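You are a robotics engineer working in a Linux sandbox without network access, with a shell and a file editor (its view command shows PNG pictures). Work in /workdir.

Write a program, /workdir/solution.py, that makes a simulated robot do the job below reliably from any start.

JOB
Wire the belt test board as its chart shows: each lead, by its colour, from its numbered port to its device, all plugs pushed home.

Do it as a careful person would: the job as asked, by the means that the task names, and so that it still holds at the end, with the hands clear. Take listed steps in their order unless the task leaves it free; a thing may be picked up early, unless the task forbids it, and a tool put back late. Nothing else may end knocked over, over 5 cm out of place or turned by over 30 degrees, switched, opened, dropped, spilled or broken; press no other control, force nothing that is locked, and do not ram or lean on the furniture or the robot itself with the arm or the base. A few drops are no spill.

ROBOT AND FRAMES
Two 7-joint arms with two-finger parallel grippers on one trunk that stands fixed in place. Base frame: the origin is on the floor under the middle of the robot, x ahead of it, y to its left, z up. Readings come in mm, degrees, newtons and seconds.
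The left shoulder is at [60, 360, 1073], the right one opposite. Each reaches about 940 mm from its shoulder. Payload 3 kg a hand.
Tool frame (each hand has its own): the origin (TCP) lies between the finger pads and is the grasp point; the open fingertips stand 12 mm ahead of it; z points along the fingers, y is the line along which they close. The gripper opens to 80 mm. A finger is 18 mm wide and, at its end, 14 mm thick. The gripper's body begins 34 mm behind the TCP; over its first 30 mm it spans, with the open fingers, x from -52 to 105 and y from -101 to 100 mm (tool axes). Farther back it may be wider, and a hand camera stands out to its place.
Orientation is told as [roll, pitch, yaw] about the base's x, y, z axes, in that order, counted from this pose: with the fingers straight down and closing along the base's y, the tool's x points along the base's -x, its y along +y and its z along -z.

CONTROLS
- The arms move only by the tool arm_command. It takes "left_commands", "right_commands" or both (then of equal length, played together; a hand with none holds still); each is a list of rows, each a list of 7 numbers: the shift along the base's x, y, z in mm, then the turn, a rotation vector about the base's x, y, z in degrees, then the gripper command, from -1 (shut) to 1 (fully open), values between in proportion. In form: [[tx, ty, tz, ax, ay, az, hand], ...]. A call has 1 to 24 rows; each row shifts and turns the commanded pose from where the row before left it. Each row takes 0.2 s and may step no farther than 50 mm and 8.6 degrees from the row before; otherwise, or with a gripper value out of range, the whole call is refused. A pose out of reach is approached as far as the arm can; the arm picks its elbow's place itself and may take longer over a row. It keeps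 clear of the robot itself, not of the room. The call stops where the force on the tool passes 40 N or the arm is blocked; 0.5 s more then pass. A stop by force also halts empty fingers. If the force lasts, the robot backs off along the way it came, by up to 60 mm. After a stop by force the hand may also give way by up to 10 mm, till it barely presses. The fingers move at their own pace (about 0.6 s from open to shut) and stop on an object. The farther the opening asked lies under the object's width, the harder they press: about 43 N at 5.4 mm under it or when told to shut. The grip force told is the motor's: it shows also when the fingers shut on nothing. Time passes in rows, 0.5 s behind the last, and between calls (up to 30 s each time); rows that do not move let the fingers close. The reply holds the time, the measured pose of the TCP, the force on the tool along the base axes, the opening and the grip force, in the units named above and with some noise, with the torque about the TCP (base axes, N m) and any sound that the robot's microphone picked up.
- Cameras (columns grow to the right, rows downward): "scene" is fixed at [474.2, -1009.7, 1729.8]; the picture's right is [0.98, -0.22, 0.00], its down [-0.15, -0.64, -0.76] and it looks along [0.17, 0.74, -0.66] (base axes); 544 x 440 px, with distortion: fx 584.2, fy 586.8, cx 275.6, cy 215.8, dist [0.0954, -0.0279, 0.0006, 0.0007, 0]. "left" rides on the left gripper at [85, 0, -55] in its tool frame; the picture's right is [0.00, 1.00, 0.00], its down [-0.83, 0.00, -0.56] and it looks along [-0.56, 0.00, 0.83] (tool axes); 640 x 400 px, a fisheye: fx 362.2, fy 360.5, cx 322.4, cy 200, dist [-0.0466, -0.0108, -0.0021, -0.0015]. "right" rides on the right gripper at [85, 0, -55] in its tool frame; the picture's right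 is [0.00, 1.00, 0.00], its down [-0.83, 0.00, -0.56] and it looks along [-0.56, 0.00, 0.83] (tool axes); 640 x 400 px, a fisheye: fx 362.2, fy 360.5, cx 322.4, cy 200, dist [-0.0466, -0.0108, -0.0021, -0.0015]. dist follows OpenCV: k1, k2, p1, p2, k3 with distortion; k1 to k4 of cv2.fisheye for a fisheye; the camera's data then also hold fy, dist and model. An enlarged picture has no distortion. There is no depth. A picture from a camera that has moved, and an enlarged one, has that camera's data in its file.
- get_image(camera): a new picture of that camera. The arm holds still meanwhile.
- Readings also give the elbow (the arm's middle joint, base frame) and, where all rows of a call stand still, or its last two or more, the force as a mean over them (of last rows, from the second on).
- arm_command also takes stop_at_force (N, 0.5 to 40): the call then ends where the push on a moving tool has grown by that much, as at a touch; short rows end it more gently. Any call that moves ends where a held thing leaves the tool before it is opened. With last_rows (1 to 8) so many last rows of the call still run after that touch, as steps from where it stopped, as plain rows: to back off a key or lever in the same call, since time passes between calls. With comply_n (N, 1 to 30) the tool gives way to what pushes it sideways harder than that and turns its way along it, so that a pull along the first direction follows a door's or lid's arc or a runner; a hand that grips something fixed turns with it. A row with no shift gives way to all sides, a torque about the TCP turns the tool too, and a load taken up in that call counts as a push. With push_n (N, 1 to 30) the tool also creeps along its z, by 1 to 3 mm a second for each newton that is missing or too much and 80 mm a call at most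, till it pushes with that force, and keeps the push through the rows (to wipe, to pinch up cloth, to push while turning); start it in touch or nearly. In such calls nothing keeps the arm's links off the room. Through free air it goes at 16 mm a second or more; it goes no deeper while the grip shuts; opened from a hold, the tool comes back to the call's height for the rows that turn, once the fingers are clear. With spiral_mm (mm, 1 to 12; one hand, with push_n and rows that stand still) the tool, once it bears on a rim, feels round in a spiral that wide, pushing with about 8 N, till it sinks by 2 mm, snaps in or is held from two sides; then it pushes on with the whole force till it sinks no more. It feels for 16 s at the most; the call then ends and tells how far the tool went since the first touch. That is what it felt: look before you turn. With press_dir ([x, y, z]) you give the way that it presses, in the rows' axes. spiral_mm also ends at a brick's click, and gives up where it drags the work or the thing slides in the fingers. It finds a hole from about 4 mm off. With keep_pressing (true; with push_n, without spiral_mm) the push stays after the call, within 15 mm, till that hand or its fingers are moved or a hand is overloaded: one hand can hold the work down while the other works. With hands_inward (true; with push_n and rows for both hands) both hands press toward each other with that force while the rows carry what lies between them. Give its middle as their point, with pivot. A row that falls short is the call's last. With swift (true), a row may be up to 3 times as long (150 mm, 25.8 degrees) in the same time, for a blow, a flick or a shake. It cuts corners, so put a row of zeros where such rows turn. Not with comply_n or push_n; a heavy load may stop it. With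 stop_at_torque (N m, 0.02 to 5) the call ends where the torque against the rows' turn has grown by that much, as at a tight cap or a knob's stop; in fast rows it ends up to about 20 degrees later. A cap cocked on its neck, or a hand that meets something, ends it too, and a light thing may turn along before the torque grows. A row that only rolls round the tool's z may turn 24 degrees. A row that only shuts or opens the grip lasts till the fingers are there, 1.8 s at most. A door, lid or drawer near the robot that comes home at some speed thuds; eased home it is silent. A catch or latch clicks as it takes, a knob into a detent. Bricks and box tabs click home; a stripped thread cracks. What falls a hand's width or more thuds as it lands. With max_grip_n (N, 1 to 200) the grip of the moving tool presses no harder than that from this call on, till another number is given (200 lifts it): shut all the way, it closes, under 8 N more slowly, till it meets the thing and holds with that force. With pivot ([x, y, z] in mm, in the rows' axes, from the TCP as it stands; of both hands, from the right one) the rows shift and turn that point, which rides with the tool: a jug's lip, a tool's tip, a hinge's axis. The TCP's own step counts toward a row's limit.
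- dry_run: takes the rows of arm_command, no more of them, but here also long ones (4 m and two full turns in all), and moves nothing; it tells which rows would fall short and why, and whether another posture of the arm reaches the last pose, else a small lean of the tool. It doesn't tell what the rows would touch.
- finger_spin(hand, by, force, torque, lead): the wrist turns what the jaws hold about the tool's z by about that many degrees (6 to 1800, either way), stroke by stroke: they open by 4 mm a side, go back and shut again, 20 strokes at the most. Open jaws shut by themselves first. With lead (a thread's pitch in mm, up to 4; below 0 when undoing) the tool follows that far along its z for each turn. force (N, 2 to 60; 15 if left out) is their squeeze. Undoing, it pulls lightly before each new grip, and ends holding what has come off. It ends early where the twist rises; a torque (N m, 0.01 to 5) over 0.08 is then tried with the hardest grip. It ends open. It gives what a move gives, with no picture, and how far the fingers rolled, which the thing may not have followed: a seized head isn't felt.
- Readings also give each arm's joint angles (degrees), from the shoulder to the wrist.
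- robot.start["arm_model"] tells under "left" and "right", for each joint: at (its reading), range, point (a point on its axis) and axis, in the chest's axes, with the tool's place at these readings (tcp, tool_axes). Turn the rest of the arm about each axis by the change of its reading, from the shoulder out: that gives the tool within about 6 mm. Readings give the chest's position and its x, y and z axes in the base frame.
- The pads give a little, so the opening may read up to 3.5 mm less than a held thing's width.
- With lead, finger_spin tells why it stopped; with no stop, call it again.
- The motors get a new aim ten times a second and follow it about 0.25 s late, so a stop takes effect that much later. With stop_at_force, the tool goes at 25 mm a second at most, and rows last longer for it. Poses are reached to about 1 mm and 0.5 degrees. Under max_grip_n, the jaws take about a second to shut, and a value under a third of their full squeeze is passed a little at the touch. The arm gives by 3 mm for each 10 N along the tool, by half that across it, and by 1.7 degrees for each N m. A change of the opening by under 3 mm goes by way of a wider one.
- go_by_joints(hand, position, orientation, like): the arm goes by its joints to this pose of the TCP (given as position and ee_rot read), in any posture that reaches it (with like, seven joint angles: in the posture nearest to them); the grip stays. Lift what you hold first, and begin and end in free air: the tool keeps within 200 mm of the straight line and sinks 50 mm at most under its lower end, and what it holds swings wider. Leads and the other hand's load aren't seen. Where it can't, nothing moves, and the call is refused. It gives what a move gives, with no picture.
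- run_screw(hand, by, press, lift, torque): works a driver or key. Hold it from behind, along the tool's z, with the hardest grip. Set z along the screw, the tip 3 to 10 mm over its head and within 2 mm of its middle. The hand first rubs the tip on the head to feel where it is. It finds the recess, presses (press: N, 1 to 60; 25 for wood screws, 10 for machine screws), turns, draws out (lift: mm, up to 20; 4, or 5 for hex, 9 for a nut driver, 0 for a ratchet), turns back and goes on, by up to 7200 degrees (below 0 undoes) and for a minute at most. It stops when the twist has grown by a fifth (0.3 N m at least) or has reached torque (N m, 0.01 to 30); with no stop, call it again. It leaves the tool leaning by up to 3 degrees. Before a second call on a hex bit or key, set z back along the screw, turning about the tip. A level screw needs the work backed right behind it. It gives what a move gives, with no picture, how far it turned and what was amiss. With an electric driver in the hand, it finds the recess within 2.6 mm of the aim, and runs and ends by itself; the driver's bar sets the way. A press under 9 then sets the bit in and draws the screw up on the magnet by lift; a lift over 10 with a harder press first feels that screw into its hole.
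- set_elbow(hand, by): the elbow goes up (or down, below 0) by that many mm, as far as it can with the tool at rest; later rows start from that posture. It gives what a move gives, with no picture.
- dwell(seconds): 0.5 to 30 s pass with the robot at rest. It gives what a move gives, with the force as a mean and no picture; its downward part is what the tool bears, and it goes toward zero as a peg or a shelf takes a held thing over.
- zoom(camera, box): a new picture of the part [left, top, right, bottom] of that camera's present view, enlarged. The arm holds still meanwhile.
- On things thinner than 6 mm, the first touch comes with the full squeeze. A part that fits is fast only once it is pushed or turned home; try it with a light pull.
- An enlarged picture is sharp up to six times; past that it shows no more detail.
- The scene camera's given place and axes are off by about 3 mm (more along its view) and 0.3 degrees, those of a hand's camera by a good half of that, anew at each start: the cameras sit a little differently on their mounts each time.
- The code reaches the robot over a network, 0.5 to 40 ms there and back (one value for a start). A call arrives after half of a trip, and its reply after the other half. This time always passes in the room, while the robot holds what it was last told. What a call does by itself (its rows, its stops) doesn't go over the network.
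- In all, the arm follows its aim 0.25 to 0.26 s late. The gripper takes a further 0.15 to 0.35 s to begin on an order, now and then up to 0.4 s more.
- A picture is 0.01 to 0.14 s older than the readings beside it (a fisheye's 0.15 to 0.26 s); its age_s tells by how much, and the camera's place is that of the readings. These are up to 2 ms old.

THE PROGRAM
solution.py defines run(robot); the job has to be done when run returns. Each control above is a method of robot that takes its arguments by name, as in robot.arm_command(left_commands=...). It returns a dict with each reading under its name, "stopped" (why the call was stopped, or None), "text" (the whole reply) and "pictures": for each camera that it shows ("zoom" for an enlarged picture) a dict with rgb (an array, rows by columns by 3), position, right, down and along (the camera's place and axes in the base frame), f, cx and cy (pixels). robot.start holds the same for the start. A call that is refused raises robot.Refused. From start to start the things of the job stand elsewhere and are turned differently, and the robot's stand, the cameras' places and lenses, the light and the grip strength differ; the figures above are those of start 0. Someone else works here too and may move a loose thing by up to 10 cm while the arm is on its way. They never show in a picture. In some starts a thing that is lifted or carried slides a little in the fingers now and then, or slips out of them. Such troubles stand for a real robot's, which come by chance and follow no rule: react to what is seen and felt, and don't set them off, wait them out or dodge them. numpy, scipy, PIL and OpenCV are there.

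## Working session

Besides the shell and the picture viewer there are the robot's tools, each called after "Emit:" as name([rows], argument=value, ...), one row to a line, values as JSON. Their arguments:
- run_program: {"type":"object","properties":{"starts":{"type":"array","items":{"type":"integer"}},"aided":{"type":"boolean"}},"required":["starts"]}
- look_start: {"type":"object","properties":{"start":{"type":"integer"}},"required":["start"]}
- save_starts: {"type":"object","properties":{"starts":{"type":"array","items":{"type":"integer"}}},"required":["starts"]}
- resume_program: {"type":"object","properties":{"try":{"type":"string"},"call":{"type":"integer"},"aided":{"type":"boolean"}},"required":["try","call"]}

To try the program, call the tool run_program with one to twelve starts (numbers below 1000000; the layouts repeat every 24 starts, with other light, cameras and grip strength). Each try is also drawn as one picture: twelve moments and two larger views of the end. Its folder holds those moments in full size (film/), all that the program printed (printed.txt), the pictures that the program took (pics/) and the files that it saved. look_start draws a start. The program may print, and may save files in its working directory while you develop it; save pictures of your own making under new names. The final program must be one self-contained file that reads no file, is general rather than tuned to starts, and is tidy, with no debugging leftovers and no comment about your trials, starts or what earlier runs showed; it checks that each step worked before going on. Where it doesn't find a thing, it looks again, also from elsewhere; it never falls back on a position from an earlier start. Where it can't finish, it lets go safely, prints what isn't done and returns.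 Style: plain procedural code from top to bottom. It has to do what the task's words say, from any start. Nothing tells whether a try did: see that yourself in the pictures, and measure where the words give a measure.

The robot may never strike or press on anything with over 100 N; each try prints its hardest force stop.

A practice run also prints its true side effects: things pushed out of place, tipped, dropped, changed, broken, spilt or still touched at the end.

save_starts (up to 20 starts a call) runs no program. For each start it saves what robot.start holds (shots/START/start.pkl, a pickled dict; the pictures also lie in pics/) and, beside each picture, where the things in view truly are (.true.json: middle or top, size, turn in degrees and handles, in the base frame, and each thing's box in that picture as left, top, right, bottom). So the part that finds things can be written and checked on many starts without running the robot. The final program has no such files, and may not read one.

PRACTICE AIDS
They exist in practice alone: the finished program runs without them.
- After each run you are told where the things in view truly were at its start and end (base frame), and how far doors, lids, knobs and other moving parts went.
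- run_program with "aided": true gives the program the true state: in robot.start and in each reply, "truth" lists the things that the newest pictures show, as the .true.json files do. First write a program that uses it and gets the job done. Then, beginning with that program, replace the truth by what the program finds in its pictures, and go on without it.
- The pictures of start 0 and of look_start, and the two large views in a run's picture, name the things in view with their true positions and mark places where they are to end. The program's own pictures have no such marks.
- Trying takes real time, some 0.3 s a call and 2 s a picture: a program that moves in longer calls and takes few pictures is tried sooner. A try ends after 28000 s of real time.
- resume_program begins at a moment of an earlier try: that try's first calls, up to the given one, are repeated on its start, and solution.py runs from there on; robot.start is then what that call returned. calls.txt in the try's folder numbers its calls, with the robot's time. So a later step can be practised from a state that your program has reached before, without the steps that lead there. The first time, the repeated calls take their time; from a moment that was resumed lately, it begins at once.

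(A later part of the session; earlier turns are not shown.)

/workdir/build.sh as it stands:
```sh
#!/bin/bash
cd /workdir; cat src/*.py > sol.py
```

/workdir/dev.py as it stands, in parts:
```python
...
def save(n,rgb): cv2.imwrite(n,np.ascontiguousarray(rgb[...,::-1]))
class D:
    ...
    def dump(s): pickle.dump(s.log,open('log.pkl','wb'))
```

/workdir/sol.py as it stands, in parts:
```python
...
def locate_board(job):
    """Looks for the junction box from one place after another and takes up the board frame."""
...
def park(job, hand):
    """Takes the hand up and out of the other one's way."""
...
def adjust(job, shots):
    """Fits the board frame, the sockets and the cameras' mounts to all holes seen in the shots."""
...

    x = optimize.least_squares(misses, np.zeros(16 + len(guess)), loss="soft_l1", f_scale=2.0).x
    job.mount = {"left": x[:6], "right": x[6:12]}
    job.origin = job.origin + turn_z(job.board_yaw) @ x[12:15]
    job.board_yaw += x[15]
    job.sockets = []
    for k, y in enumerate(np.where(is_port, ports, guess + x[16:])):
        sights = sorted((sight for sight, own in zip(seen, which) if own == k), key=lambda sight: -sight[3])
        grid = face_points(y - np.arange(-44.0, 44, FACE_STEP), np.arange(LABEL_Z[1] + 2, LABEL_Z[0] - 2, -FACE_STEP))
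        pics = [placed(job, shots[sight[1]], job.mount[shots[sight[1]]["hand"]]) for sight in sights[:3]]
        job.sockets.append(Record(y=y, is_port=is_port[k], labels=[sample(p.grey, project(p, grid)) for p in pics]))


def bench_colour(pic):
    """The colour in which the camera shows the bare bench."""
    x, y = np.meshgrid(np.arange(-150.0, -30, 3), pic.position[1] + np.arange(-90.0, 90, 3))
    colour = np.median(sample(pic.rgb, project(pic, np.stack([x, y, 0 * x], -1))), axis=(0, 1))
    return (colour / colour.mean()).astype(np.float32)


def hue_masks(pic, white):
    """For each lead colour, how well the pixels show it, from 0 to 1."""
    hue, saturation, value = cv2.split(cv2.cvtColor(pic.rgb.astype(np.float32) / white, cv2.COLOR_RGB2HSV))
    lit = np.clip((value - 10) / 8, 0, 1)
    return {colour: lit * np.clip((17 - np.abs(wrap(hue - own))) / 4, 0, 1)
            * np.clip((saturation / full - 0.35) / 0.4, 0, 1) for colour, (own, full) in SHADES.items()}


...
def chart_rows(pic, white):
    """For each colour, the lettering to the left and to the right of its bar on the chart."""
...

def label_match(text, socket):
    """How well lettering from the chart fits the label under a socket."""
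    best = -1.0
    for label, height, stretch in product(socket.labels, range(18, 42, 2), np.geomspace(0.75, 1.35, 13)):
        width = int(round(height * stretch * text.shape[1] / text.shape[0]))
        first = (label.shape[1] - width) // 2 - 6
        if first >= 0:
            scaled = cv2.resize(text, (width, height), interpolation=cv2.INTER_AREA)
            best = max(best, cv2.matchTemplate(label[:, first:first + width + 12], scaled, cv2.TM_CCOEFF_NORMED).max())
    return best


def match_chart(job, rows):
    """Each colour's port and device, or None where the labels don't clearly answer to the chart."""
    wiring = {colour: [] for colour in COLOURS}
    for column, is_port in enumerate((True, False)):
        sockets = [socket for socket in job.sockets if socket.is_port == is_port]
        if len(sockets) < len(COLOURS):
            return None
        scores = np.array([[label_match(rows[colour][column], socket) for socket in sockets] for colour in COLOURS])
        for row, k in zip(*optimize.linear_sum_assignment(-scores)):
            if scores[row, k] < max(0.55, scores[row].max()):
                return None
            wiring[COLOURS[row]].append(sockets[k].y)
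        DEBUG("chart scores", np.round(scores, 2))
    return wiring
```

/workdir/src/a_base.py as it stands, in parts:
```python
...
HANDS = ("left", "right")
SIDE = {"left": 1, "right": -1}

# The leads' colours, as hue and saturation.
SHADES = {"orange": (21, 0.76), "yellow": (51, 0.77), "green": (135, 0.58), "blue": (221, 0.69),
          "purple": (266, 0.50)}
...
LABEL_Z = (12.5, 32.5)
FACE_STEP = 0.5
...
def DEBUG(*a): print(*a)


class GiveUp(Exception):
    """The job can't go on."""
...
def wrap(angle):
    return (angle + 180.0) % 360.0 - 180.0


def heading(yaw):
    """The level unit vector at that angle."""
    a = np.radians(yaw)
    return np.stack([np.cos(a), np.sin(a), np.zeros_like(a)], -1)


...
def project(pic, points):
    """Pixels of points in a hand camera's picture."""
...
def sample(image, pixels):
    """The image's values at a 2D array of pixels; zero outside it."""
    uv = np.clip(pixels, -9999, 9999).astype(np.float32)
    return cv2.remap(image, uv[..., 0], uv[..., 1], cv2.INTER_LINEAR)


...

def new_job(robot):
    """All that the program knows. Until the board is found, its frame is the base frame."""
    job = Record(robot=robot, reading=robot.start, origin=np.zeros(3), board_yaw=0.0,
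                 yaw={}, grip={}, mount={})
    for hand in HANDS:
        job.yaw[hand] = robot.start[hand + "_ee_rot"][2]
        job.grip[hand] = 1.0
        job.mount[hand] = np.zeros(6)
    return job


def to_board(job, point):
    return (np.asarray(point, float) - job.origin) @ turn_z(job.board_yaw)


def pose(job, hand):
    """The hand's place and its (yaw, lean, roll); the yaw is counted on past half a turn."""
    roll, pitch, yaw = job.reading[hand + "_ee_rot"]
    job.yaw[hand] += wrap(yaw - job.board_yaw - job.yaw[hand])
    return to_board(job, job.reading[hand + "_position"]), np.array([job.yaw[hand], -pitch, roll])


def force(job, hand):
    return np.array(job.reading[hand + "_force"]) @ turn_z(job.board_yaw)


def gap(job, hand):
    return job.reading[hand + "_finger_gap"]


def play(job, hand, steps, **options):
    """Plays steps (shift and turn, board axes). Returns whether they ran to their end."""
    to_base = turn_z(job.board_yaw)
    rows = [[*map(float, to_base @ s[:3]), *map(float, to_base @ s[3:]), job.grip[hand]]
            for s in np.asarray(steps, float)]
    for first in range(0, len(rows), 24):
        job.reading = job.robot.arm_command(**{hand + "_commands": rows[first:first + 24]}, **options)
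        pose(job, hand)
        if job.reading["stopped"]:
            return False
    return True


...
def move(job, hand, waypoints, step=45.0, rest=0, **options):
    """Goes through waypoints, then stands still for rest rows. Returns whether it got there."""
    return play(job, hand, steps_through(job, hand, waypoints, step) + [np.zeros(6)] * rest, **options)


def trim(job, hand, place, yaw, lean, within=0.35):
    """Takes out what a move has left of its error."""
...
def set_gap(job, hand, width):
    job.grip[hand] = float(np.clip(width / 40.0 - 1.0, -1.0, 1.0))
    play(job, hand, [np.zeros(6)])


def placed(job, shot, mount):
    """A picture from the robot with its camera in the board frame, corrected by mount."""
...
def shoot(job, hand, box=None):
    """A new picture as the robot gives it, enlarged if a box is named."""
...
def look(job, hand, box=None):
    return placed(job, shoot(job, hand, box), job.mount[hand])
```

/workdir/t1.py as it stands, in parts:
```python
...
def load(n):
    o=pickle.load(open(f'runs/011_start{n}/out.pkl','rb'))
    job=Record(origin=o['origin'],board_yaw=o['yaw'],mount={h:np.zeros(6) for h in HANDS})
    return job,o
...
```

View /workdir/v/a.png

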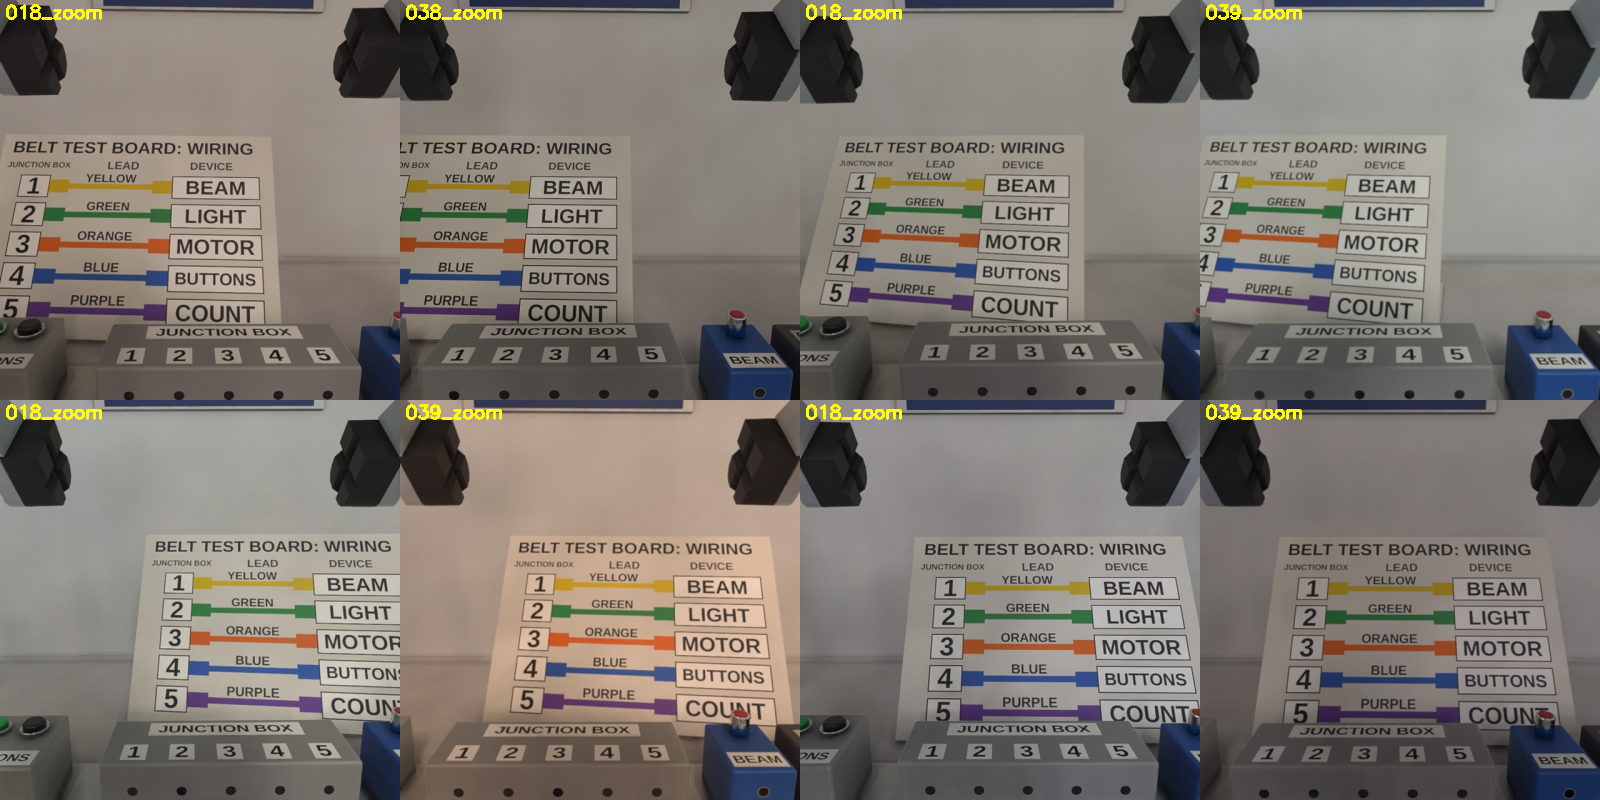

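```bash
cd /workdir && python3 - <<'E'
s=open('/workdir/src/c_calib.py').read()
a=s.index('def label_match'); b=s.index('def match_chart')
s=s[:a]+'''def label_match(text, socket):
    """How well lettering from the chart fits the label under a socket."""
    best = -1.0
    for height, stretch in product(range(11, 19), np.geomspace(0.8, 1.25, 9)):
        width = int(round(height * stretch * text.shape[1] / text.shape[0]))
        scaled = cv2.resize(text, (width, height), interpolation=cv2.INTER_AREA)
        for label in socket.labels:
            first = (label.shape[1] - width) // 2 - 3
            if first >= 0:
                fits = cv2.matchTemplate(label[:, first:first + width + 6], scaled, cv2.TM_CCOEFF_NORMED)
                best = max(best, fits.max())
    return best


'''+s[b:]
s=s.replace("y - np.arange(-44.0, 44, FACE_STEP), np.arange(LABEL_Z[1] + 2, LABEL_Z[0] - 2, -FACE_STEP))","y - np.arange(-44.0, 44), np.arange(LABEL_Z[1] + 2, LABEL_Z[0] - 2, -1))").replace("sights[:3]","sights[:2]")
s=s.replace('''        DEBUG("chart scores", np.round(scores, 2))\n''','''        DEBUG("chart scores", scores.max(1).round(2), np.sort(scores, 1)[:, -2].round(2))\n''')
s+='''def study_board(job):
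    """Calibrates on the sockets and reads the chart, from further places while anything is unclear."""
    shots, charts = [], []
    for shift, rise in ((0, 0), (-50, 25), (60, 50)):
        for hand in HANDS:
            side = SIDE[hand]
            park(job, OTHER[hand])
            for x, y, z, yaw, lean in ((-95, 280, 160, 0, 28), (-100, 330, 115, -15, 15), (-85, 200, 115, -35, 10),
                                       (-85, 130, 115, 35, 10), (-80, 40, 115, 0, 20), (-140, 70, 190, 0, 20)):
                move(job, hand, [(np.array([x, side * (y + shift), z + rise], float), side * yaw, lean)], rest=SETTLE)
                shots.append(shoot(job, hand))
            job.white[hand] = bench_colour(placed(job, shots[-1], job.mount[hand]))
            move(job, hand, [(np.array([-95.0, side * (30 + 1.6 * shift), 360 + rise]), 0.0, 28.0)], rest=2)
            charts.append(chart_rows(look(job, hand, (120, 0, 520, 400)), job.white[hand]))
        adjust(job, shots)
        for rows in filter(None, charts):
            job.wiring = match_chart(job, rows)
            if job.wiring:
                return
    raise GiveUp("the chart couldn't be matched to the board's labels")


'''
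open('/workdir/src/c_calib.py','w').write(s)
s=open('/workdir/src/a_base.py').read()
s=s.replace('''SIDE = {"left": 1, "right": -1}\n''','''SIDE = {"left": 1, "right": -1}\nOTHER = {"left": "right", "right": "left"}\nSETTLE = 5\n''').replace("mount={})","mount={}, white={}, wiring=None)")
open('/workdir/src/a_base.py','w').write(s)
E
./build.sh; cat > solution.py <<'E'
import sys,time,pickle; sys.path.insert(0,'/workdir')
from sol import *
def truth(job,h):
    r=job.robot.get_image(camera=h)
    return [t for t in r['truth'] if 'plug' in t['name']]
def run(robot):
    job=new_job(robot)
    park(job,'right')
    locate_board(job); t=time.time()
    study_board(job); print(job.origin,job.board_yaw,job.wiring,job.mount,job.reading['t'])
    out={'job':{k:v for k,v in vars(job).items() if k not in('robot','reading')},'top':[],'held':[],'hover':[]}
    for h,y in (('right',0),('right',-300),('left',300)):
        park(job,OTHER[h])
        move(job,h,[(np.array([-165,y,240.]),0,0)],rest=3)
        out['top'].append(shoot(job,h))
    # purple plug, lean tests
    h='left'
    for lean in (10,0,18):
        move(job,h,[(np.array([-190,0,240.]),0,0)],rest=3)
        s=shoot(job,h); T=[t for t in truth(job,h) if t['name']=='purple plug']
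        p=placed(job,s,job.mount[h]); m=hue_masks(p,job.white[h])['purple']
        c=max((to_board(job,t['centre']) for t in T),key=lambda c:-abs(c[0]+150)); t=min(T,key=lambda t:np.linalg.norm(to_board(job,t['centre'])-c))
        yaw=max((t['yaw'],t['yaw']+180),key=lambda a:sample(m,project(p,(c+heading(np.array(a))*np.arange(-40,-14)[:,None])[None])).mean())
        yaw=wrap(yaw); 
        if yaw>115: yaw-=360
        g=c-6*heading(np.array(yaw)); g[2]=12*np.cos(np.radians(lean))+9*np.sin(np.radians(lean))+1.0
        g=g-heading(np.array(yaw))*(g[2]-7.5)*np.tan(np.radians(lean))
        job.grip[h]=26/40-1
        move(job,h,[(g+[0,0,70],yaw,lean)],rest=3); out['hover'].append((shoot(job,h),c,yaw))
        move(job,h,[(g+[0,0,12],yaw,lean)]); trim(job,h,g+[0,0,12],yaw,lean)
        ok=move(job,h,[(g,yaw,lean)],step=4,stop_at_force=5); print('down',ok,pose(job,h),g,force(job,h))
        set_gap(job,h,0); print('gap',gap(job,h),job.reading[h+'_grip_force'],pose(job,h),force(job,h))
        print('plug',c,yaw,[(to_board(job,t['centre']).round(1),t['yaw'],t['tilt']) for t in truth(job,h) if t['name']=='purple plug'])
        move(job,h,[(g+[0,0,90],yaw,lean)],rest=3)
        q=np.array([-70,42,52+g[2]-7.5])
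        move(job,h,[(q+[0,0,50],0,lean),(q,0,lean)],rest=3); trim(job,h,q,0,lean)
        tt=[(to_board(job,t['centre']).round(1),t['yaw'],t['tilt']) for t in truth(job,h) if t['name']=='purple plug']
        print('held',pose(job,h),tt,job.reading[h+'_joint angles'])
        out['held'].append((shoot(job,h,(220,170,420,370)),pose(job,h),tt,lean))
        q=np.array([-150,0,g[2]+1]); move(job,h,[(q+[0,0,60],0,lean),(q,-40,lean)],step=25); set_gap(job,h,26); move(job,h,[(q+[0,0,60],-40,lean)])
    pickle.dump(out,open('out.pkl','wb'))
E
```

```text
(no output)
```

Emit:
run_program(starts=[0,7,13,18], aided=true)

```text
start 0: the program ran to its end; ended at 137 s after 111 calls; force stops 2, the hardest at 40 N; side effects: none; picture: runs/013_start0/film.png
truly, at the start (base frame, mm): yellow lead middle [710.0, 349.0, 743.0]; yellow plug middle [683.0, 208.0, 747.0], turned -1.0 degrees; yellow plug middle [731.0, 207.0, 747.0], turned 178.0 degrees; green lead middle [543.0, -318.0, 741.0]; green plug middle [573.0, -178.0, 747.0], turned -23.0 degrees; green plug middle [617.0, -196.0, 747.0], turned -23.0 degrees; orange lead middle [641.0, 374.0, 743.0]; orange plug middle [586.0, 242.0, 747.0], turned -12.0 degrees; orange plug middle [632.0, 231.0, 747.0], turned 167.0 degrees; blue lead middle [641.0, -333.0, 743.0]; blue plug middle [683.0, -196.0, 747.0], turned 153.0 degrees; blue plug middle [725.0, -217.0, 747.0], turned 152.0 degrees; purple lead middle [561.0, 84.0, 743.0]; purple plug middle [605.0, -53.0, 747.0], turned -152.0 degrees; purple plug middle [647.0, -30.0, 747.0], turned -152.0 degrees
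truly, at the end (base frame, mm): yellow lead middle [710.0, 349.0, 743.0]; yellow plug middle [683.0, 208.0, 747.0], turned -1.0 degrees; yellow plug middle [731.0, 207.0, 747.0], turned 178.0 degrees; green lead middle [543.0, -318.0, 741.0]; green plug middle [573.0, -178.0, 747.0], turned -23.0 degrees; green plug middle [617.0, -196.0, 747.0], turned -23.0 degrees; orange lead middle [641.0, 374.0, 743.0]; orange plug middle [586.0, 242.0, 747.0], turned -12.0 degrees; orange plug middle [632.0, 231.0, 747.0], turned 167.0 degrees; blue lead middle [641.0, -333.0, 743.0]; blue plug middle [683.0, -196.0, 747.0], turned 153.0 degrees; blue plug middle [725.0, -217.0, 747.0], turned 152.0 degrees; purple lead middle [557.0, 68.0, 743.0]; purple plug middle [600.0, -67.0, 748.0], turned -150.0 degrees; purple plug middle [630.0, -55.0, 748.0], turned -160.0 degrees; wiring chart middle [1078.0, -17.0, 873.0], turned -82.0 degrees
)], 'purple': [np.float64(-84.0), np.float64(-255.16752185689273)]} {'left': array([ 1.84652964, -0.54713552,  0.26739143,  0.274458  ,  0.21554749,
       -0.04508485]), 'right': array([ 0.10578232,  0.04593311, -0.08451025,  0.19656099,  0.11154655,
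       -0.22246638])} 43.7
down False (array([-143.48061454,  -34.11022028,   27.48541708]), array([28.2602185,  9.6      ,  0.       ])) [-144.04743041  -34.50065088   14.38052664] [-0.39972218  0.40027763  1.4       ]
gap 0.1 33.5 (array([-143.58089224,  -34.51015075,   27.38541708]), array([28.2602185,  9.6      ,  0.       ])) [ 3.99999904e-01 -2.77727214e-04  2.10000000e+00]
plug [-137.67853298  -31.11424805    8.38541708] 28.0 [(array([-179.7,  -54.1,    8.4]), -152.0, 90), (array([-136.7,  -31.1,    8.4]), -152.0, 90)]
held (array([-70.32786398,  41.83900675,  58.28541708]), array([-0.3397815, 10.1      ,  0.3      ])) [(array([-179.7,  -54.1,    8.4]), -152.0, 90), (array([-136.7,  -31.1,    9.4]), -152.0, 90)] [18.3, 49.2, 9.2, 89.2, -20.2, 34.4, 39.6]
down False (array([-145.48554371,  -41.20882993,   28.28541708]), array([28.0602185,  0.4      ,  0.2      ])) [-146.98177212  -41.92829822   13.        ] [-1.39937478  0.90097183  3.2       ]
gap 0.1 32.8 (array([-145.28575205,  -41.50896872,   28.28541708]), array([28.0602185,  0.4      ,  0.1      ])) [2.08295410e-04 2.99999928e-01 4.40000000e+00]
plug [-141.68408656  -39.11146885    9.38541708] 28.0 [(array([-183.7,  -64.1,    9.4]), -151.0, 90), (array([-142.7,  -36.1,    8.4]), -152.0, 90)]
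held (array([-69.62786415,  41.83852073,  57.88541708]), array([-0.0397815, -0.1      ,  0.2      ])) [(array([-183.7,  -64.1,    9.4]), -151.0, 90), (array([-142.7,  -36.1,    8.4]), -153.0, 90)] [13.9, 53.7, 15.6, 79.6, -16.8, 49.1, 34.5]
down False (array([-151.89074955,  -48.70438449,   26.88541708]), array([26.9602185, 17.8      ,  0.2      ])) [-152.26169785  -48.96824798   15.19383114] [-1.0009718  -1.39930534  0.6       ]
gap 0.0 33.2 (array([-151.89074955,  -48.70438449,   26.88541708]), array([26.9602185, 17.8      ,  0.2      ])) [ 0.30020822  0.29979163 -0.2       ]
plug [-144.68825174  -45.10938445    8.38541708] 27.0 [(array([-183.7,  -67.1,    9.4]), -151.0, 90), (array([-144.7,  -45.1,    8.4]), -153.0, 90)]
held (array([-69.72772527,  42.03859012,  59.88541708]), array([ 0.3602185, 17.9      , -0.3      ])) [(array([-183.7,  -67.1,    9.4]), -151.0, 90), (array([-144.7,  -45.1,    8.4]), -153.0, 90)] [16.9, 47.9, 9.8, 93.9, -33.6, 25.6, 51.7]

start 7: the program ran to its end; ended at 153 s after 115 calls; force stops 0; side effects: none; picture: runs/013_start7/film.png
truly, at the start (base frame, mm): yellow lead middle [684.0, 291.0, 743.0]; yellow plug middle [692.0, 148.0, 748.0], turned 53.0 degrees; yellow plug middle [738.0, 158.0, 747.0], turned -168.0 degrees; green lead middle [631.0, -405.0, 743.0]; green plug middle [586.0, -282.0, 747.0], turned -3.0 degrees; green plug middle [635.0, -251.0, 747.0], turned 8.0 degrees; orange lead middle [642.0, 183.0, 743.0]; orange plug middle [683.0, 70.0, 747.0], turned 2.0 degrees; orange plug middle [731.0, 72.0, 747.0], turned -178.0 degrees; blue lead middle [663.0, -418.0, 746.0]; blue plug middle [688.0, -278.0, 748.0], turned 166.0 degrees; blue plug middle [731.0, -292.0, 747.0], turned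 -19.0 degrees; purple lead middle [582.0, -15.0, 743.0]; purple plug middle [614.0, -155.0, 747.0], turned 23.0 degrees; purple plug middle [658.0, -136.0, 747.0], turned -158.0 degrees
truly, at the end (base frame, mm): yellow lead middle [684.0, 291.0, 743.0]; yellow plug middle [692.0, 148.0, 748.0], turned 53.0 degrees; yellow plug middle [738.0, 158.0, 747.0], turned -168.0 degrees; green lead middle [631.0, -405.0, 743.0]; green plug middle [586.0, -282.0, 747.0], turned -3.0 degrees; green plug middle [635.0, -251.0, 747.0], turned 8.0 degrees; orange lead middle [642.0, 183.0, 743.0]; orange plug middle [683.0, 70.0, 747.0], turned 2.0 degrees; orange plug middle [731.0, 72.0, 747.0], turned -178.0 degrees; blue lead middle [663.0, -418.0, 746.0]; blue plug middle [688.0, -278.0, 748.0], turned 166.0 degrees; blue plug middle [731.0, -292.0, 747.0], turned -19.0 degrees; purple lead middle [579.0, -23.0, 743.0]; purple plug middle [616.0, -155.0, 748.0], turned 28.0 degrees; purple plug middle [655.0, -150.0, 748.0], turned -152.0 degrees; wiring chart middle [1032.0, 70.0, 873.0], turned -93.0 degrees
64(-254.75020042399035)]} {'left': array([ 1.62873815, -0.54823163,  1.21615392, -0.03433197,  0.00254829,
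        0.404999  ]), 'right': array([-1.56815818,  0.90202362,  1.56565305,  0.03488639,  0.1396717 ,
        0.03300097])} 42.2
down False (array([-163.1129934 , -101.45022576,   25.61444653]), array([-157.02239027,    9.9       ,    0.        ])) [-164.26965812 -101.24235826   14.38052664] [ 0.6001349  -0.09918718  0.1       ]
gap 0.1 34.7 (array([-163.81299276, -101.45117394,   25.71444653]), array([-157.02239027,    9.9       ,    0.        ])) [-0.69959299 -0.30094791 -0.1       ]
plug [-170.90946443 -104.06078882    6.41444653] -157.0 [(array([-170.9, -103.1,    6.4]), 22.0, 90), (array([-126.9,  -85. ,    6.4]), -158.0, 90)]
held (array([-70.60772655,  42.37520872,  58.31444653]), array([ 0.17760973, 10.3       ,  0.3       ])) [(array([-170.9, -103.1,    6.4]), 22.0, 90), (array([-126.9,  -85. ,    6.4]), -158.0, 90)] [30.6, 52.5, -0.6, 81.8, -8.2, 37.2, 36.5]
down False (array([-164.81394003, -100.75252913,   26.71444653]), array([-1.5402239e+02,  1.0000000e-01,  0.0000000e+00])) [-163.51805653 -100.42785377   13.        ] [-0.09945809 -0.40013509  3.4       ]
gap 0.0 35.0 (array([-165.41597129,  -99.25334323,   26.51444653]), array([-1.5402239e+02,  1.0000000e-01,  0.0000000e+00])) [-0.90121826  0.89878008 -0.3       ]
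plug [-168.91082081 -103.05808065    7.41444653] -154.0 [(array([-168.9, -103.1,    6.4]), -156.0, 90), (array([-126.9,  -92. ,    7.4]), -154.0, 90)]
held (array([-70.10691428,  41.77588654,  56.91444653]), array([-0.12239027,  0.1       ,  0.2       ])) [(array([-168.9, -103.1,    6.4]), -157.0, 90), (array([-126.9,  -92. ,    7.4]), -154.0, 90)] [27.3, 57.2, 3.1, 70.7, -3.6, 52.1, 31.0]
down False (array([-160.81678824,  -98.64711288,   25.21444653]), array([-153.72239027,   18.        ,   -0.2       ])) [-161.27118172  -99.3319797    15.19383114] [ 0.60067672 -0.49918681  1.        ]
gap 0.0 35.0 (array([-162.0157035 ,  -99.4487376 ,   25.01444653]), array([-153.72239027,   18.        ,   -0.2       ])) [1.09905081 0.70148936 0.9       ]
plug [-168.91082081 -103.05808065    7.41444653] -154.0 [(array([-167.9, -104.1,    6.4]), 25.0, 90), (array([-129.9,  -97. ,    7.4]), -155.0, 90)]
held (array([-69.90664355,  41.57615764,  59.21444653]), array([ 0.07760973, 18.        ,  0.        ])) [(array([-167.9, -104.1,    7.4]), 25.0, 90), (array([-129.9,  -97. ,    7.4]), -155.0, 90)] [40.4, 51.5, -12.0, 88.0, -1.4, 26.1, 35.3]

start 13: the program ran to its end; ended at 156 s after 148 calls; force stops 0; side effects: none; picture: runs/013_start13/film.png
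truly, at the start (base frame, mm): yellow lead middle [708.0, 298.0, 743.0]; yellow plug middle [682.0, 157.0, 747.0], turned -1.0 degrees; yellow plug middle [729.0, 156.0, 747.0], turned 179.0 degrees; green lead middle [567.0, -320.0, 743.0]; green plug middle [578.0, -177.0, 747.0], turned -12.0 degrees; green plug middle [624.0, -188.0, 747.0], turned -13.0 degrees; orange lead middle [570.0, 384.0, 743.0]; orange plug middle [592.0, 243.0, 747.0], turned 20.0 degrees; orange plug middle [637.0, 258.0, 747.0], turned -162.0 degrees; blue lead middle [704.0, -365.0, 743.0]; blue plug middle [677.0, -225.0, 747.0], turned -179.0 degrees; blue plug middle [725.0, -223.0, 747.0], turned -180.0 degrees; purple lead middle [675.0, 114.0, 743.0]; purple plug middle [662.0, 0.0, 747.0], turned -29.0 degrees; purple plug middle [704.0, -23.0, 747.0], turned 150.0 degrees
truly, at the end (base frame, mm): yellow lead middle [708.0, 298.0, 743.0]; yellow plug middle [682.0, 157.0, 747.0], turned -1.0 degrees; yellow plug middle [729.0, 156.0, 747.0], turned 179.0 degrees; green lead middle [567.0, -320.0, 743.0]; green plug middle [578.0, -177.0, 747.0], turned -12.0 degrees; green plug middle [624.0, -188.0, 747.0], turned -13.0 degrees; orange lead middle [570.0, 384.0, 743.0]; orange plug middle [592.0, 243.0, 747.0], turned 20.0 degrees; orange plug middle [637.0, 258.0, 747.0], turned -162.0 degrees; blue lead middle [704.0, -365.0, 743.0]; blue plug middle [677.0, -225.0, 747.0], turned -179.0 degrees; blue plug middle [725.0, -223.0, 747.0], turned -180.0 degrees; purple lead middle [675.0, 114.0, 743.0]; purple plug middle [662.0, 0.0, 747.0], turned -29.0 degrees; purple plug middle [704.0, -23.0, 747.0], turned 150.0 degrees; wiring chart middle [1046.0, -92.0,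 873.0], turned -96.0 degrees
'left': array([ 3.13276804,  0.58349429, -0.79206164,  0.1626407 ,  0.15868368,
        0.15741403]), 'right': array([ 0.77784153,  1.13005842, -0.58401902,  0.04731817, -0.07239373,
        0.07694114])} 42.8
down False (array([-116.67356913,   -3.83159775,   26.03397886]), array([-2.08853965e+02,  1.01000000e+01, -2.00000000e-01])) [-116.86795432   -3.33386115   14.38052664] [-0.49935707 -0.80040147  0.3       ]
gap 0.0 17.6 (array([-116.67364948,   -3.73159779,   26.03397886]), array([-2.08853965e+02,  1.01000000e+01, -2.00000000e-01])) [0.49951777 0.60040153 0.4       ]
plug [-123.17678085    0.1631785     7.03397886] -209.0 [(array([-123.2,    0.2,    7. ]), -29.0, 90), (array([-81.2, -22.8,   7. ]), 150.0, 90)]
held (array([-68.91142728,  43.30679218,  57.33397886]), array([-2.42953965e+02,  1.01000000e+01, -2.00000000e-01])) [(array([-123.2,    0.2,    7. ]), -29.0, 90), (array([-81.2, -22.8,   7. ]), 150.0, 90)] [65.6, 98.4, -92.6, 63.5, 89.8, 93.3, 118.9]
down True (array([-68.81190938,  43.90687233,  57.43397886]), array([-242.95396544,    9.6       ,    0.        ])) [-117.92906261   -2.74567922   13.        ] [0.49943742 0.7004015  0.        ]
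gap 0.0 17.4 (array([-69.11126652,  43.10663155,  57.33397886]), array([-242.95396544,    9.6       ,    0.        ])) [-0.100241    0.29991956 -0.7       ]
plug [-123.17678085    0.1631785     7.03397886] -209.0 [(array([-123.2,    0.2,    7. ]), -29.0, 90), (array([-81.2, -22.8,   7. ]), 150.0, 90)]
held (array([-70.3119089 ,  43.90566715,  57.43397886]), array([-242.45396544,    9.6       ,    0.        ])) [(array([-123.2,    0.2,    7. ]), -29.0, 90), (array([-81.2, -22.8,   7. ]), 150.0, 90)] [66.2, 98.3, -92.2, 64.7, 90.0, 93.1, 118.9]
down True (array([-72.41150649,  43.40398005,  57.53397886]), array([-2.42453965e+02,  9.60000000e+00, -1.00000000e-01])) [-115.74262068   -3.95764378   15.19383114] [ 2.41036391e-04 -2.99999903e-01 -1.00000000e+00]
gap 0.3 17.9 (array([-72.61070297,  42.40381968,  57.43397886]), array([-2.42553965e+02,  9.60000000e+00, -1.00000000e-01])) [-0.19967855 -0.40016056  0.1       ]
plug [-123.17678085    0.1631785     7.03397886] -209.0 [(array([-123.2,    0.2,    7. ]), -29.0, 90), (array([-81.2, -22.8,   7. ]), 150.0, 90)]
held (array([-74.21022038,  41.80253435,  57.93397886]), array([-2.42553965e+02,  9.60000000e+00, -1.00000000e-01])) [(array([-123.2,    0.2,    7. ]), -29.0, 90), (array([-81.2, -22.8,   7. ]), 150.0, 90)] [67.2, 98.7, -92.7, 65.8, 90.5, 93.5, 118.7]

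start 18: the program ran to its end; ended at 169 s after 165 calls; force stops 0; side effects: none; picture: runs/013_start18/film.png
truly, at the start (base frame, mm): yellow lead middle [692.0, 475.0, 743.0]; yellow plug middle [674.0, 333.0, 747.0], turned 3.0 degrees; yellow plug middle [721.0, 335.0, 747.0], turned -178.0 degrees; green lead middle [692.0, -325.0, 744.0]; green plug middle [696.0, -182.0, 747.0], turned 169.0 degrees; green plug middle [743.0, -191.0, 747.0], turned 169.0 degrees; orange lead middle [620.0, 504.0, 743.0]; orange plug middle [582.0, 366.0, 747.0], turned -5.0 degrees; orange plug middle [629.0, 361.0, 747.0], turned 174.0 degrees; blue lead middle [684.0, -221.0, 743.0]; blue plug middle [679.0, -78.0, 747.0], turned 172.0 degrees; blue plug middle [727.0, -84.0, 747.0], turned 171.0 degrees; purple lead middle [676.0, 155.0, 743.0]; purple plug middle [575.0, 53.0, 747.0], turned -35.0 degrees; purple plug middle [614.0, 25.0, 747.0], turned 144.0 degrees
truly, at the end (base frame, mm): yellow lead middle [692.0, 475.0, 743.0]; yellow plug middle [674.0, 333.0, 747.0], turned 3.0 degrees; yellow plug middle [721.0, 335.0, 747.0], turned -178.0 degrees; green lead middle [692.0, -325.0, 744.0]; green plug middle [696.0, -182.0, 747.0], turned 169.0 degrees; green plug middle [743.0, -191.0, 747.0], turned 169.0 degrees; orange lead middle [620.0, 504.0, 743.0]; orange plug middle [582.0, 366.0, 747.0], turned -5.0 degrees; orange plug middle [629.0, 361.0, 747.0], turned 174.0 degrees; blue lead middle [684.0, -221.0, 743.0]; blue plug middle [679.0, -78.0, 747.0], turned 172.0 degrees; blue plug middle [727.0, -84.0, 747.0], turned 171.0 degrees; purple lead middle [676.0, 155.0, 743.0]; purple plug middle [575.0, 53.0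, 747.0], turned -35.0 degrees; purple plug middle [613.0, 26.0, 747.0], turned 144.0 degrees; wiring chart middle [1023.0, 47.0, 873.0], turned -91.0 degrees
-255.0074819361513)]} {'left': array([ 0.13356847, -0.10676333, -2.39544133,  0.17680547, -0.02101556,
        0.01905677]), 'right': array([ 1.36006609,  0.51558251, -0.16317184,  0.08315375,  0.00605424,
        0.07671343])} 43.6
down False (array([-164.41905284,  -80.29023631,   26.55932828]), array([-216.30600676,   10.1       ,   -0.3       ])) [-164.17343279  -79.11971042   14.38052664] [-0.60073904 -0.39888922  1.3       ]
gap 0.0 15.8 (array([-165.31831124,  -79.88857185,   26.75932828]), array([-2.15906007e+02,  9.90000000e+00,  2.00000000e-01])) [0.40166446 0.89925839 0.5       ]
plug [-170.00905236  -74.87988462    7.85932828] -216.0 [(array([-209. ,  -46.8,    7.9]), -35.0, 90), (array([-171. ,  -73.9,    7.9]), 144.0, 90)]
held (array([-68.28905634,  43.93211985,  60.55932828]), array([-230.20600676,    9.9       ,    0.        ])) [(array([-209. ,  -46.8,    7.9]), -35.0, 90), (array([-171. ,  -73.9,    7.9]), 144.0, 90)] [66.6, 98.6, -91.2, 77.7, 90.0, 94.1, 118.6]
down True (array([-68.28905634,  43.93211985,  60.55932828]), array([-230.20600676,    9.9       ,    0.        ])) [-175.86130245  -70.35132466   13.        ] [-1.20018296 -0.09777963 -0.3       ]
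gap 0.3 16.7 (array([-68.28905634,  43.93211985,  60.55932828]), array([-230.20600676,    9.9       ,    0.        ])) [-0.19981464  0.10036986 -0.3       ]
plug [-171.00720049  -73.87803617    7.85932828] -36.0 [(array([-209. ,  -46.8,    7.9]), -35.0, 90), (array([-171. ,  -73.9,    7.9]), 144.0, 90)]
held (array([-68.28905634,  43.93211985,  60.55932828]), array([-230.20600676,    9.9       ,    0.        ])) [(array([-209. ,  -46.8,    7.9]), -35.0, 90), (array([-171. ,  -73.9,    7.9]), 144.0, 90)] [66.6, 98.6, -91.2, 77.7, 90.0, 94.1, 118.6]
down True (array([-68.28905634,  43.93211985,  60.55932828]), array([-230.20600676,    9.9       ,    0.        ])) [-177.88374565  -68.88193366   15.19383114] [ 0.40147945  0.79925856 -0.4       ]
gap 0.0 16.9 (array([-68.28905634,  43.93211985,  60.55932828]), array([-230.20600676,    9.9       ,    0.        ])) [-0.20055471 -0.29962945 -0.7       ]
plug [-171.00720049  -73.87803617    7.85932828] -36.0 [(array([-209. ,  -46.8,    7.9]), -35.0, 90), (array([-171. ,  -73.9,    7.9]), 144.0, 90)]
held (array([-68.28905634,  43.93211985,  60.55932828]), array([-230.20600676,    9.9       ,    0.        ])) [(array([-209. ,  -46.8,    7.9]), -35.0, 90), (array([-171. ,  -73.9,    7.9]), 144.0, 90)] [66.6, 98.6, -91.2, 77.7, 90.0, 94.1, 118.6]
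```

```bash
cd /workdir && grep -n "" runs/013_start0/calls.txt | sed -n 52,85p | cut -c1-220; head -c 600 runs/013_start0/printed.txt; echo; grep -v "arm_command$\|get_image$\|zoom$" runs/013_start13/calls.txt | cut -c1-250 | head -20
```

```text
52:52 77.5 s get_image
53:53 79.0 s arm_command
54:54 81.4 s arm_command
55:55 82.1 s arm_command
56:56 82.9 s arm_command
57:57 83.6 s arm_command
58:58 84.3 s arm_command
59:59 84.4 s get_image
60:60 84.4 s zoom
61:61 87.2 s arm_command
62:62 88.9 s arm_command
63:63 89.8 s arm_command
64:64 92.3 s arm_command
65:65 92.4 s get_image
66:66 92.4 s get_image
67:67 94.4 s arm_command
68:68 94.5 s get_image
69:69 95.7 s arm_command
70:70 96.4 s arm_command
71:71 97.2 s arm_command
72:72 97.9 s arm_command
73:73 98.6 s arm_command
74:74 99.6 s arm_command
75:75 100.7 s arm_command
76:76 100.7 s get_image
77:77 102.3 s arm_command
78:78 104.6 s arm_command
79:79 105.3 s arm_command
80:80 106.1 s arm_command
81:81 106.8 s arm_command
82:82 107.6 s arm_command
83:83 107.6 s get_image
84:84 107.6 s zoom
85:85 110.4 s arm_command
chart scores [0.97 0.97 0.97 0.98 0.94] [0.72 0.83 0.72 0.72 0.64]
chart scores [0.88 0.89 0.93 0.92 0.89] [0.59 0.43 0.4  0.46 0.43]
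[784.65689661   1.20983323 738.61458292] 0.039781496196868535 {'orange': [np.float64(0.0), np.float64(-345.24048001945874)], 'yellow': [np.float64(84.0), np.float64(-175.08944915321413)], 'green': [np.float64(42.0), np.float64(335.2236128856977)], 'blue': [np.float64(-42.0), np.float64(210.27938139061263)], 'purple': [np.float64(-84.0), np.float64(-255.16752185689273)]} {'left': array([ 1.84652964, -0.54713552,  0.26739143,  0.274458  ,  0.21554749,
       -0.04
```

```bash
cd /workdir && python3 - <<'E'
import pickle,numpy as np
s=pickle.load(open('shots/0/start.pkl','rb'))
print(s['arm_model'])
E
for n in 7 13 18; do grep "chart scores" runs/013_start$n/printed.txt; done
```

```text
{'left': {'at': [12.38, -11.17, 5.66, 135.22, 1.33, 55.97, 17.09], 'range': [[-164.0, 164.0], [-99.0, 99.0], [-164.0, 164.0], [6.0, 174.0], [-164.0, 164.0], [-33.0, 179.0], [-209.0, 119.0]], 'point': [[60.0, 360.0, 0.0], [60.0, 360.0, 0.0], [0.2, 373.1, 310.0], [77.2, 347.9, 325.9], [424.6, 238.5, 178.9], [424.6, 238.5, 178.9], [508.5, 212.5, 71.8]], 'axis': [[0.0, 0.0, -1.0], [0.2144, 0.9768, 0.0], [0.1891, -0.0415, -0.9811], [0.3078, 0.9513, 0.0191], [-0.7911, 0.2447, 0.5606], [0.2955, 0.9554, -0.0001], [0.0011, -0.0002, 1.0]], 'slides': [False, False, False, False, False, False, False], 'tcp': [508.4, 212.5, -28.2], 'tool_axes': [[-1.0, 0.0016, 0.0011], [0.0016, 1.0, 0.0002], [-0.0011, 0.0002, -1.0]]}, 'right': {'at': [8.52, -22.1, 7.27, 143.65, 3.21, 58.34, 13.58], 'range': [[-164.0, 164.0], [-99.0, 99.0], [-164.0, 164.0], [6.0, 174.0], [-164.0, 164.0], [-33.0, 179.0], [-209.0, 119.0]], 'point': [[60.0, -360.0, 0.0], [60.0, -360.0, 0.0], [-57.6, -377.6, 292.8], [15.8, -356.1, 323.6], [374.5, -264.7, 192.1], [374.5, -264.7, 192.1], [460.0, -244.0, 85.1]], 'axis': [[0.0, 0.0, 1.0], [-0.1482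, 0.989, 0.0], [-0.3721, -0.0558, 0.9265], [-0.263, 0.9636, -0.0476], [0.8273, 0.1998, -0.525], [-0.2348, 0.9721, 0.0], [-0.0001, 0.0, -1.0]], 'slides': [False, False, False, False, False, False, False], 'tcp': [460.0, -244.0, -14.9], 'tool_axes': [[-1.0, 0.0, 0.0001], [0.0, 1.0, 0.0], [-0.0001, 0.0, -1.0]]}}
chart scores [0.96 0.98 0.97 0.97 0.97] [0.73 0.81 0.74 0.73 0.61]
chart scores [0.9  0.94 0.95 0.91 0.94] [0.58 0.41 0.4  0.47 0.43]
chart scores [0.96 0.98 0.98 0.98 0.98] [0.72 0.85 0.72 0.74 0.64]
chart scores [0.9  0.86 0.95 0.9  0.9 ] [0.56 0.42 0.38 0.43 0.39]
chart scores [0.96 0.95 0.97 0.97 0.97] [0.7  0.81 0.7  0.73 0.65]
chart scores [0.88 0.89 0.94 0.91 0.93] [0.59 0.38 0.35 0.42 0.44]
```

```bash
cd /workdir && python3 - <<'E'
s=open('/workdir/src/a_base.py').read()
a=s.index('def pose('); b=s.index('def force(')
s=s[:a]+'''def bearing(job, hand, place):
    """The direction of a place from the hand's shoulder, and its level distance."""
    away = (place - to_board(job, SHOULDER * [1, SIDE[hand], 1]))[..., :2]
    return np.degrees(np.arctan2(away[..., 1], away[..., 0])), np.linalg.norm(away, axis=-1)


def pose(job, hand):
    """The hand's place and its (yaw, lean, roll); the yaw is counted on past half a turn with the wrist."""
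    place = to_board(job, job.reading[hand + "_position"])
    roll, pitch, yaw = job.reading[hand + "_ee_rot"]
    wound = SIDE[hand] * job.reading[hand + "_joint angles"][6] + bearing(job, hand, place)[0]
    return place, np.array([wound + wrap(yaw - job.board_yaw - wound), -pitch, roll])


'''+s[b:]
s=s.replace("        pose(job, hand)\n        if job.reading","        if job.reading")
a=s.index('def new_job('); b=s.index('def to_board(')
s=s[:a]+'''def new_job(robot):
    """All that the program knows. Until the board is found, its frame is the base frame."""
    return Record(robot=robot, reading=robot.start, origin=np.zeros(3), board_yaw=0.0, wiring=None,
                  grip={hand: 1.0 for hand in HANDS}, mount={hand: np.zeros(6) for hand in HANDS}, white={})


'''+s[b:]
s=s.replace("SETTLE = 5\n","SHOULDER = np.array([60.0, 360.0, 1073.0])\nSETTLE = 5\n")
open('/workdir/src/a_base.py','w').write(s)
E
./build.sh; cat > t6.py <<'E'
import pickle,numpy as np,cv2
from sol import *
from dev import save
def load(path):
    o=pickle.load(open(path+'/out.pkl','rb')); return Record(**o['job']),o
if __name__=='__main__':
    ims=[]
    xs=np.arange(20.,-300,-1); ys=np.arange(640.,-640,-1)
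    y,x=np.meshgrid(ys,xs); G=np.stack([x,y,0*x+6],-1)
    for n in (0,7,13,18):
        job,o=load(f'runs/013_start{n}')
        pics=[placed(job,s,job.mount[s['hand']]) for s in o['top']]
        near=np.argmin([abs(y-p.position[1]) for p in pics],0)
        rgb=np.zeros(x.shape+(3,),np.uint8); M=np.zeros(x.shape+(3,))
        for k,(p,s) in enumerate(zip(pics,o['top'])):
            px=project(p,G); rgb[near==k]=sample(p.rgb,px)[near==k]
            for (c,m),col in zip(hue_masks(p,job.white[s['hand']]).items(),[(255,120,0),(255,255,0),(0,255,0),(0,100,255),(200,0,255)]):
                M+=(sample(m,px)*(near==k))[...,None]*col
        ims+= [rgb,M.clip(0,255).astype(np.uint8)]
    save('v/a.png',np.vstack(ims[:6]))
E
python3 t6.py
```

```text
(no output)
```

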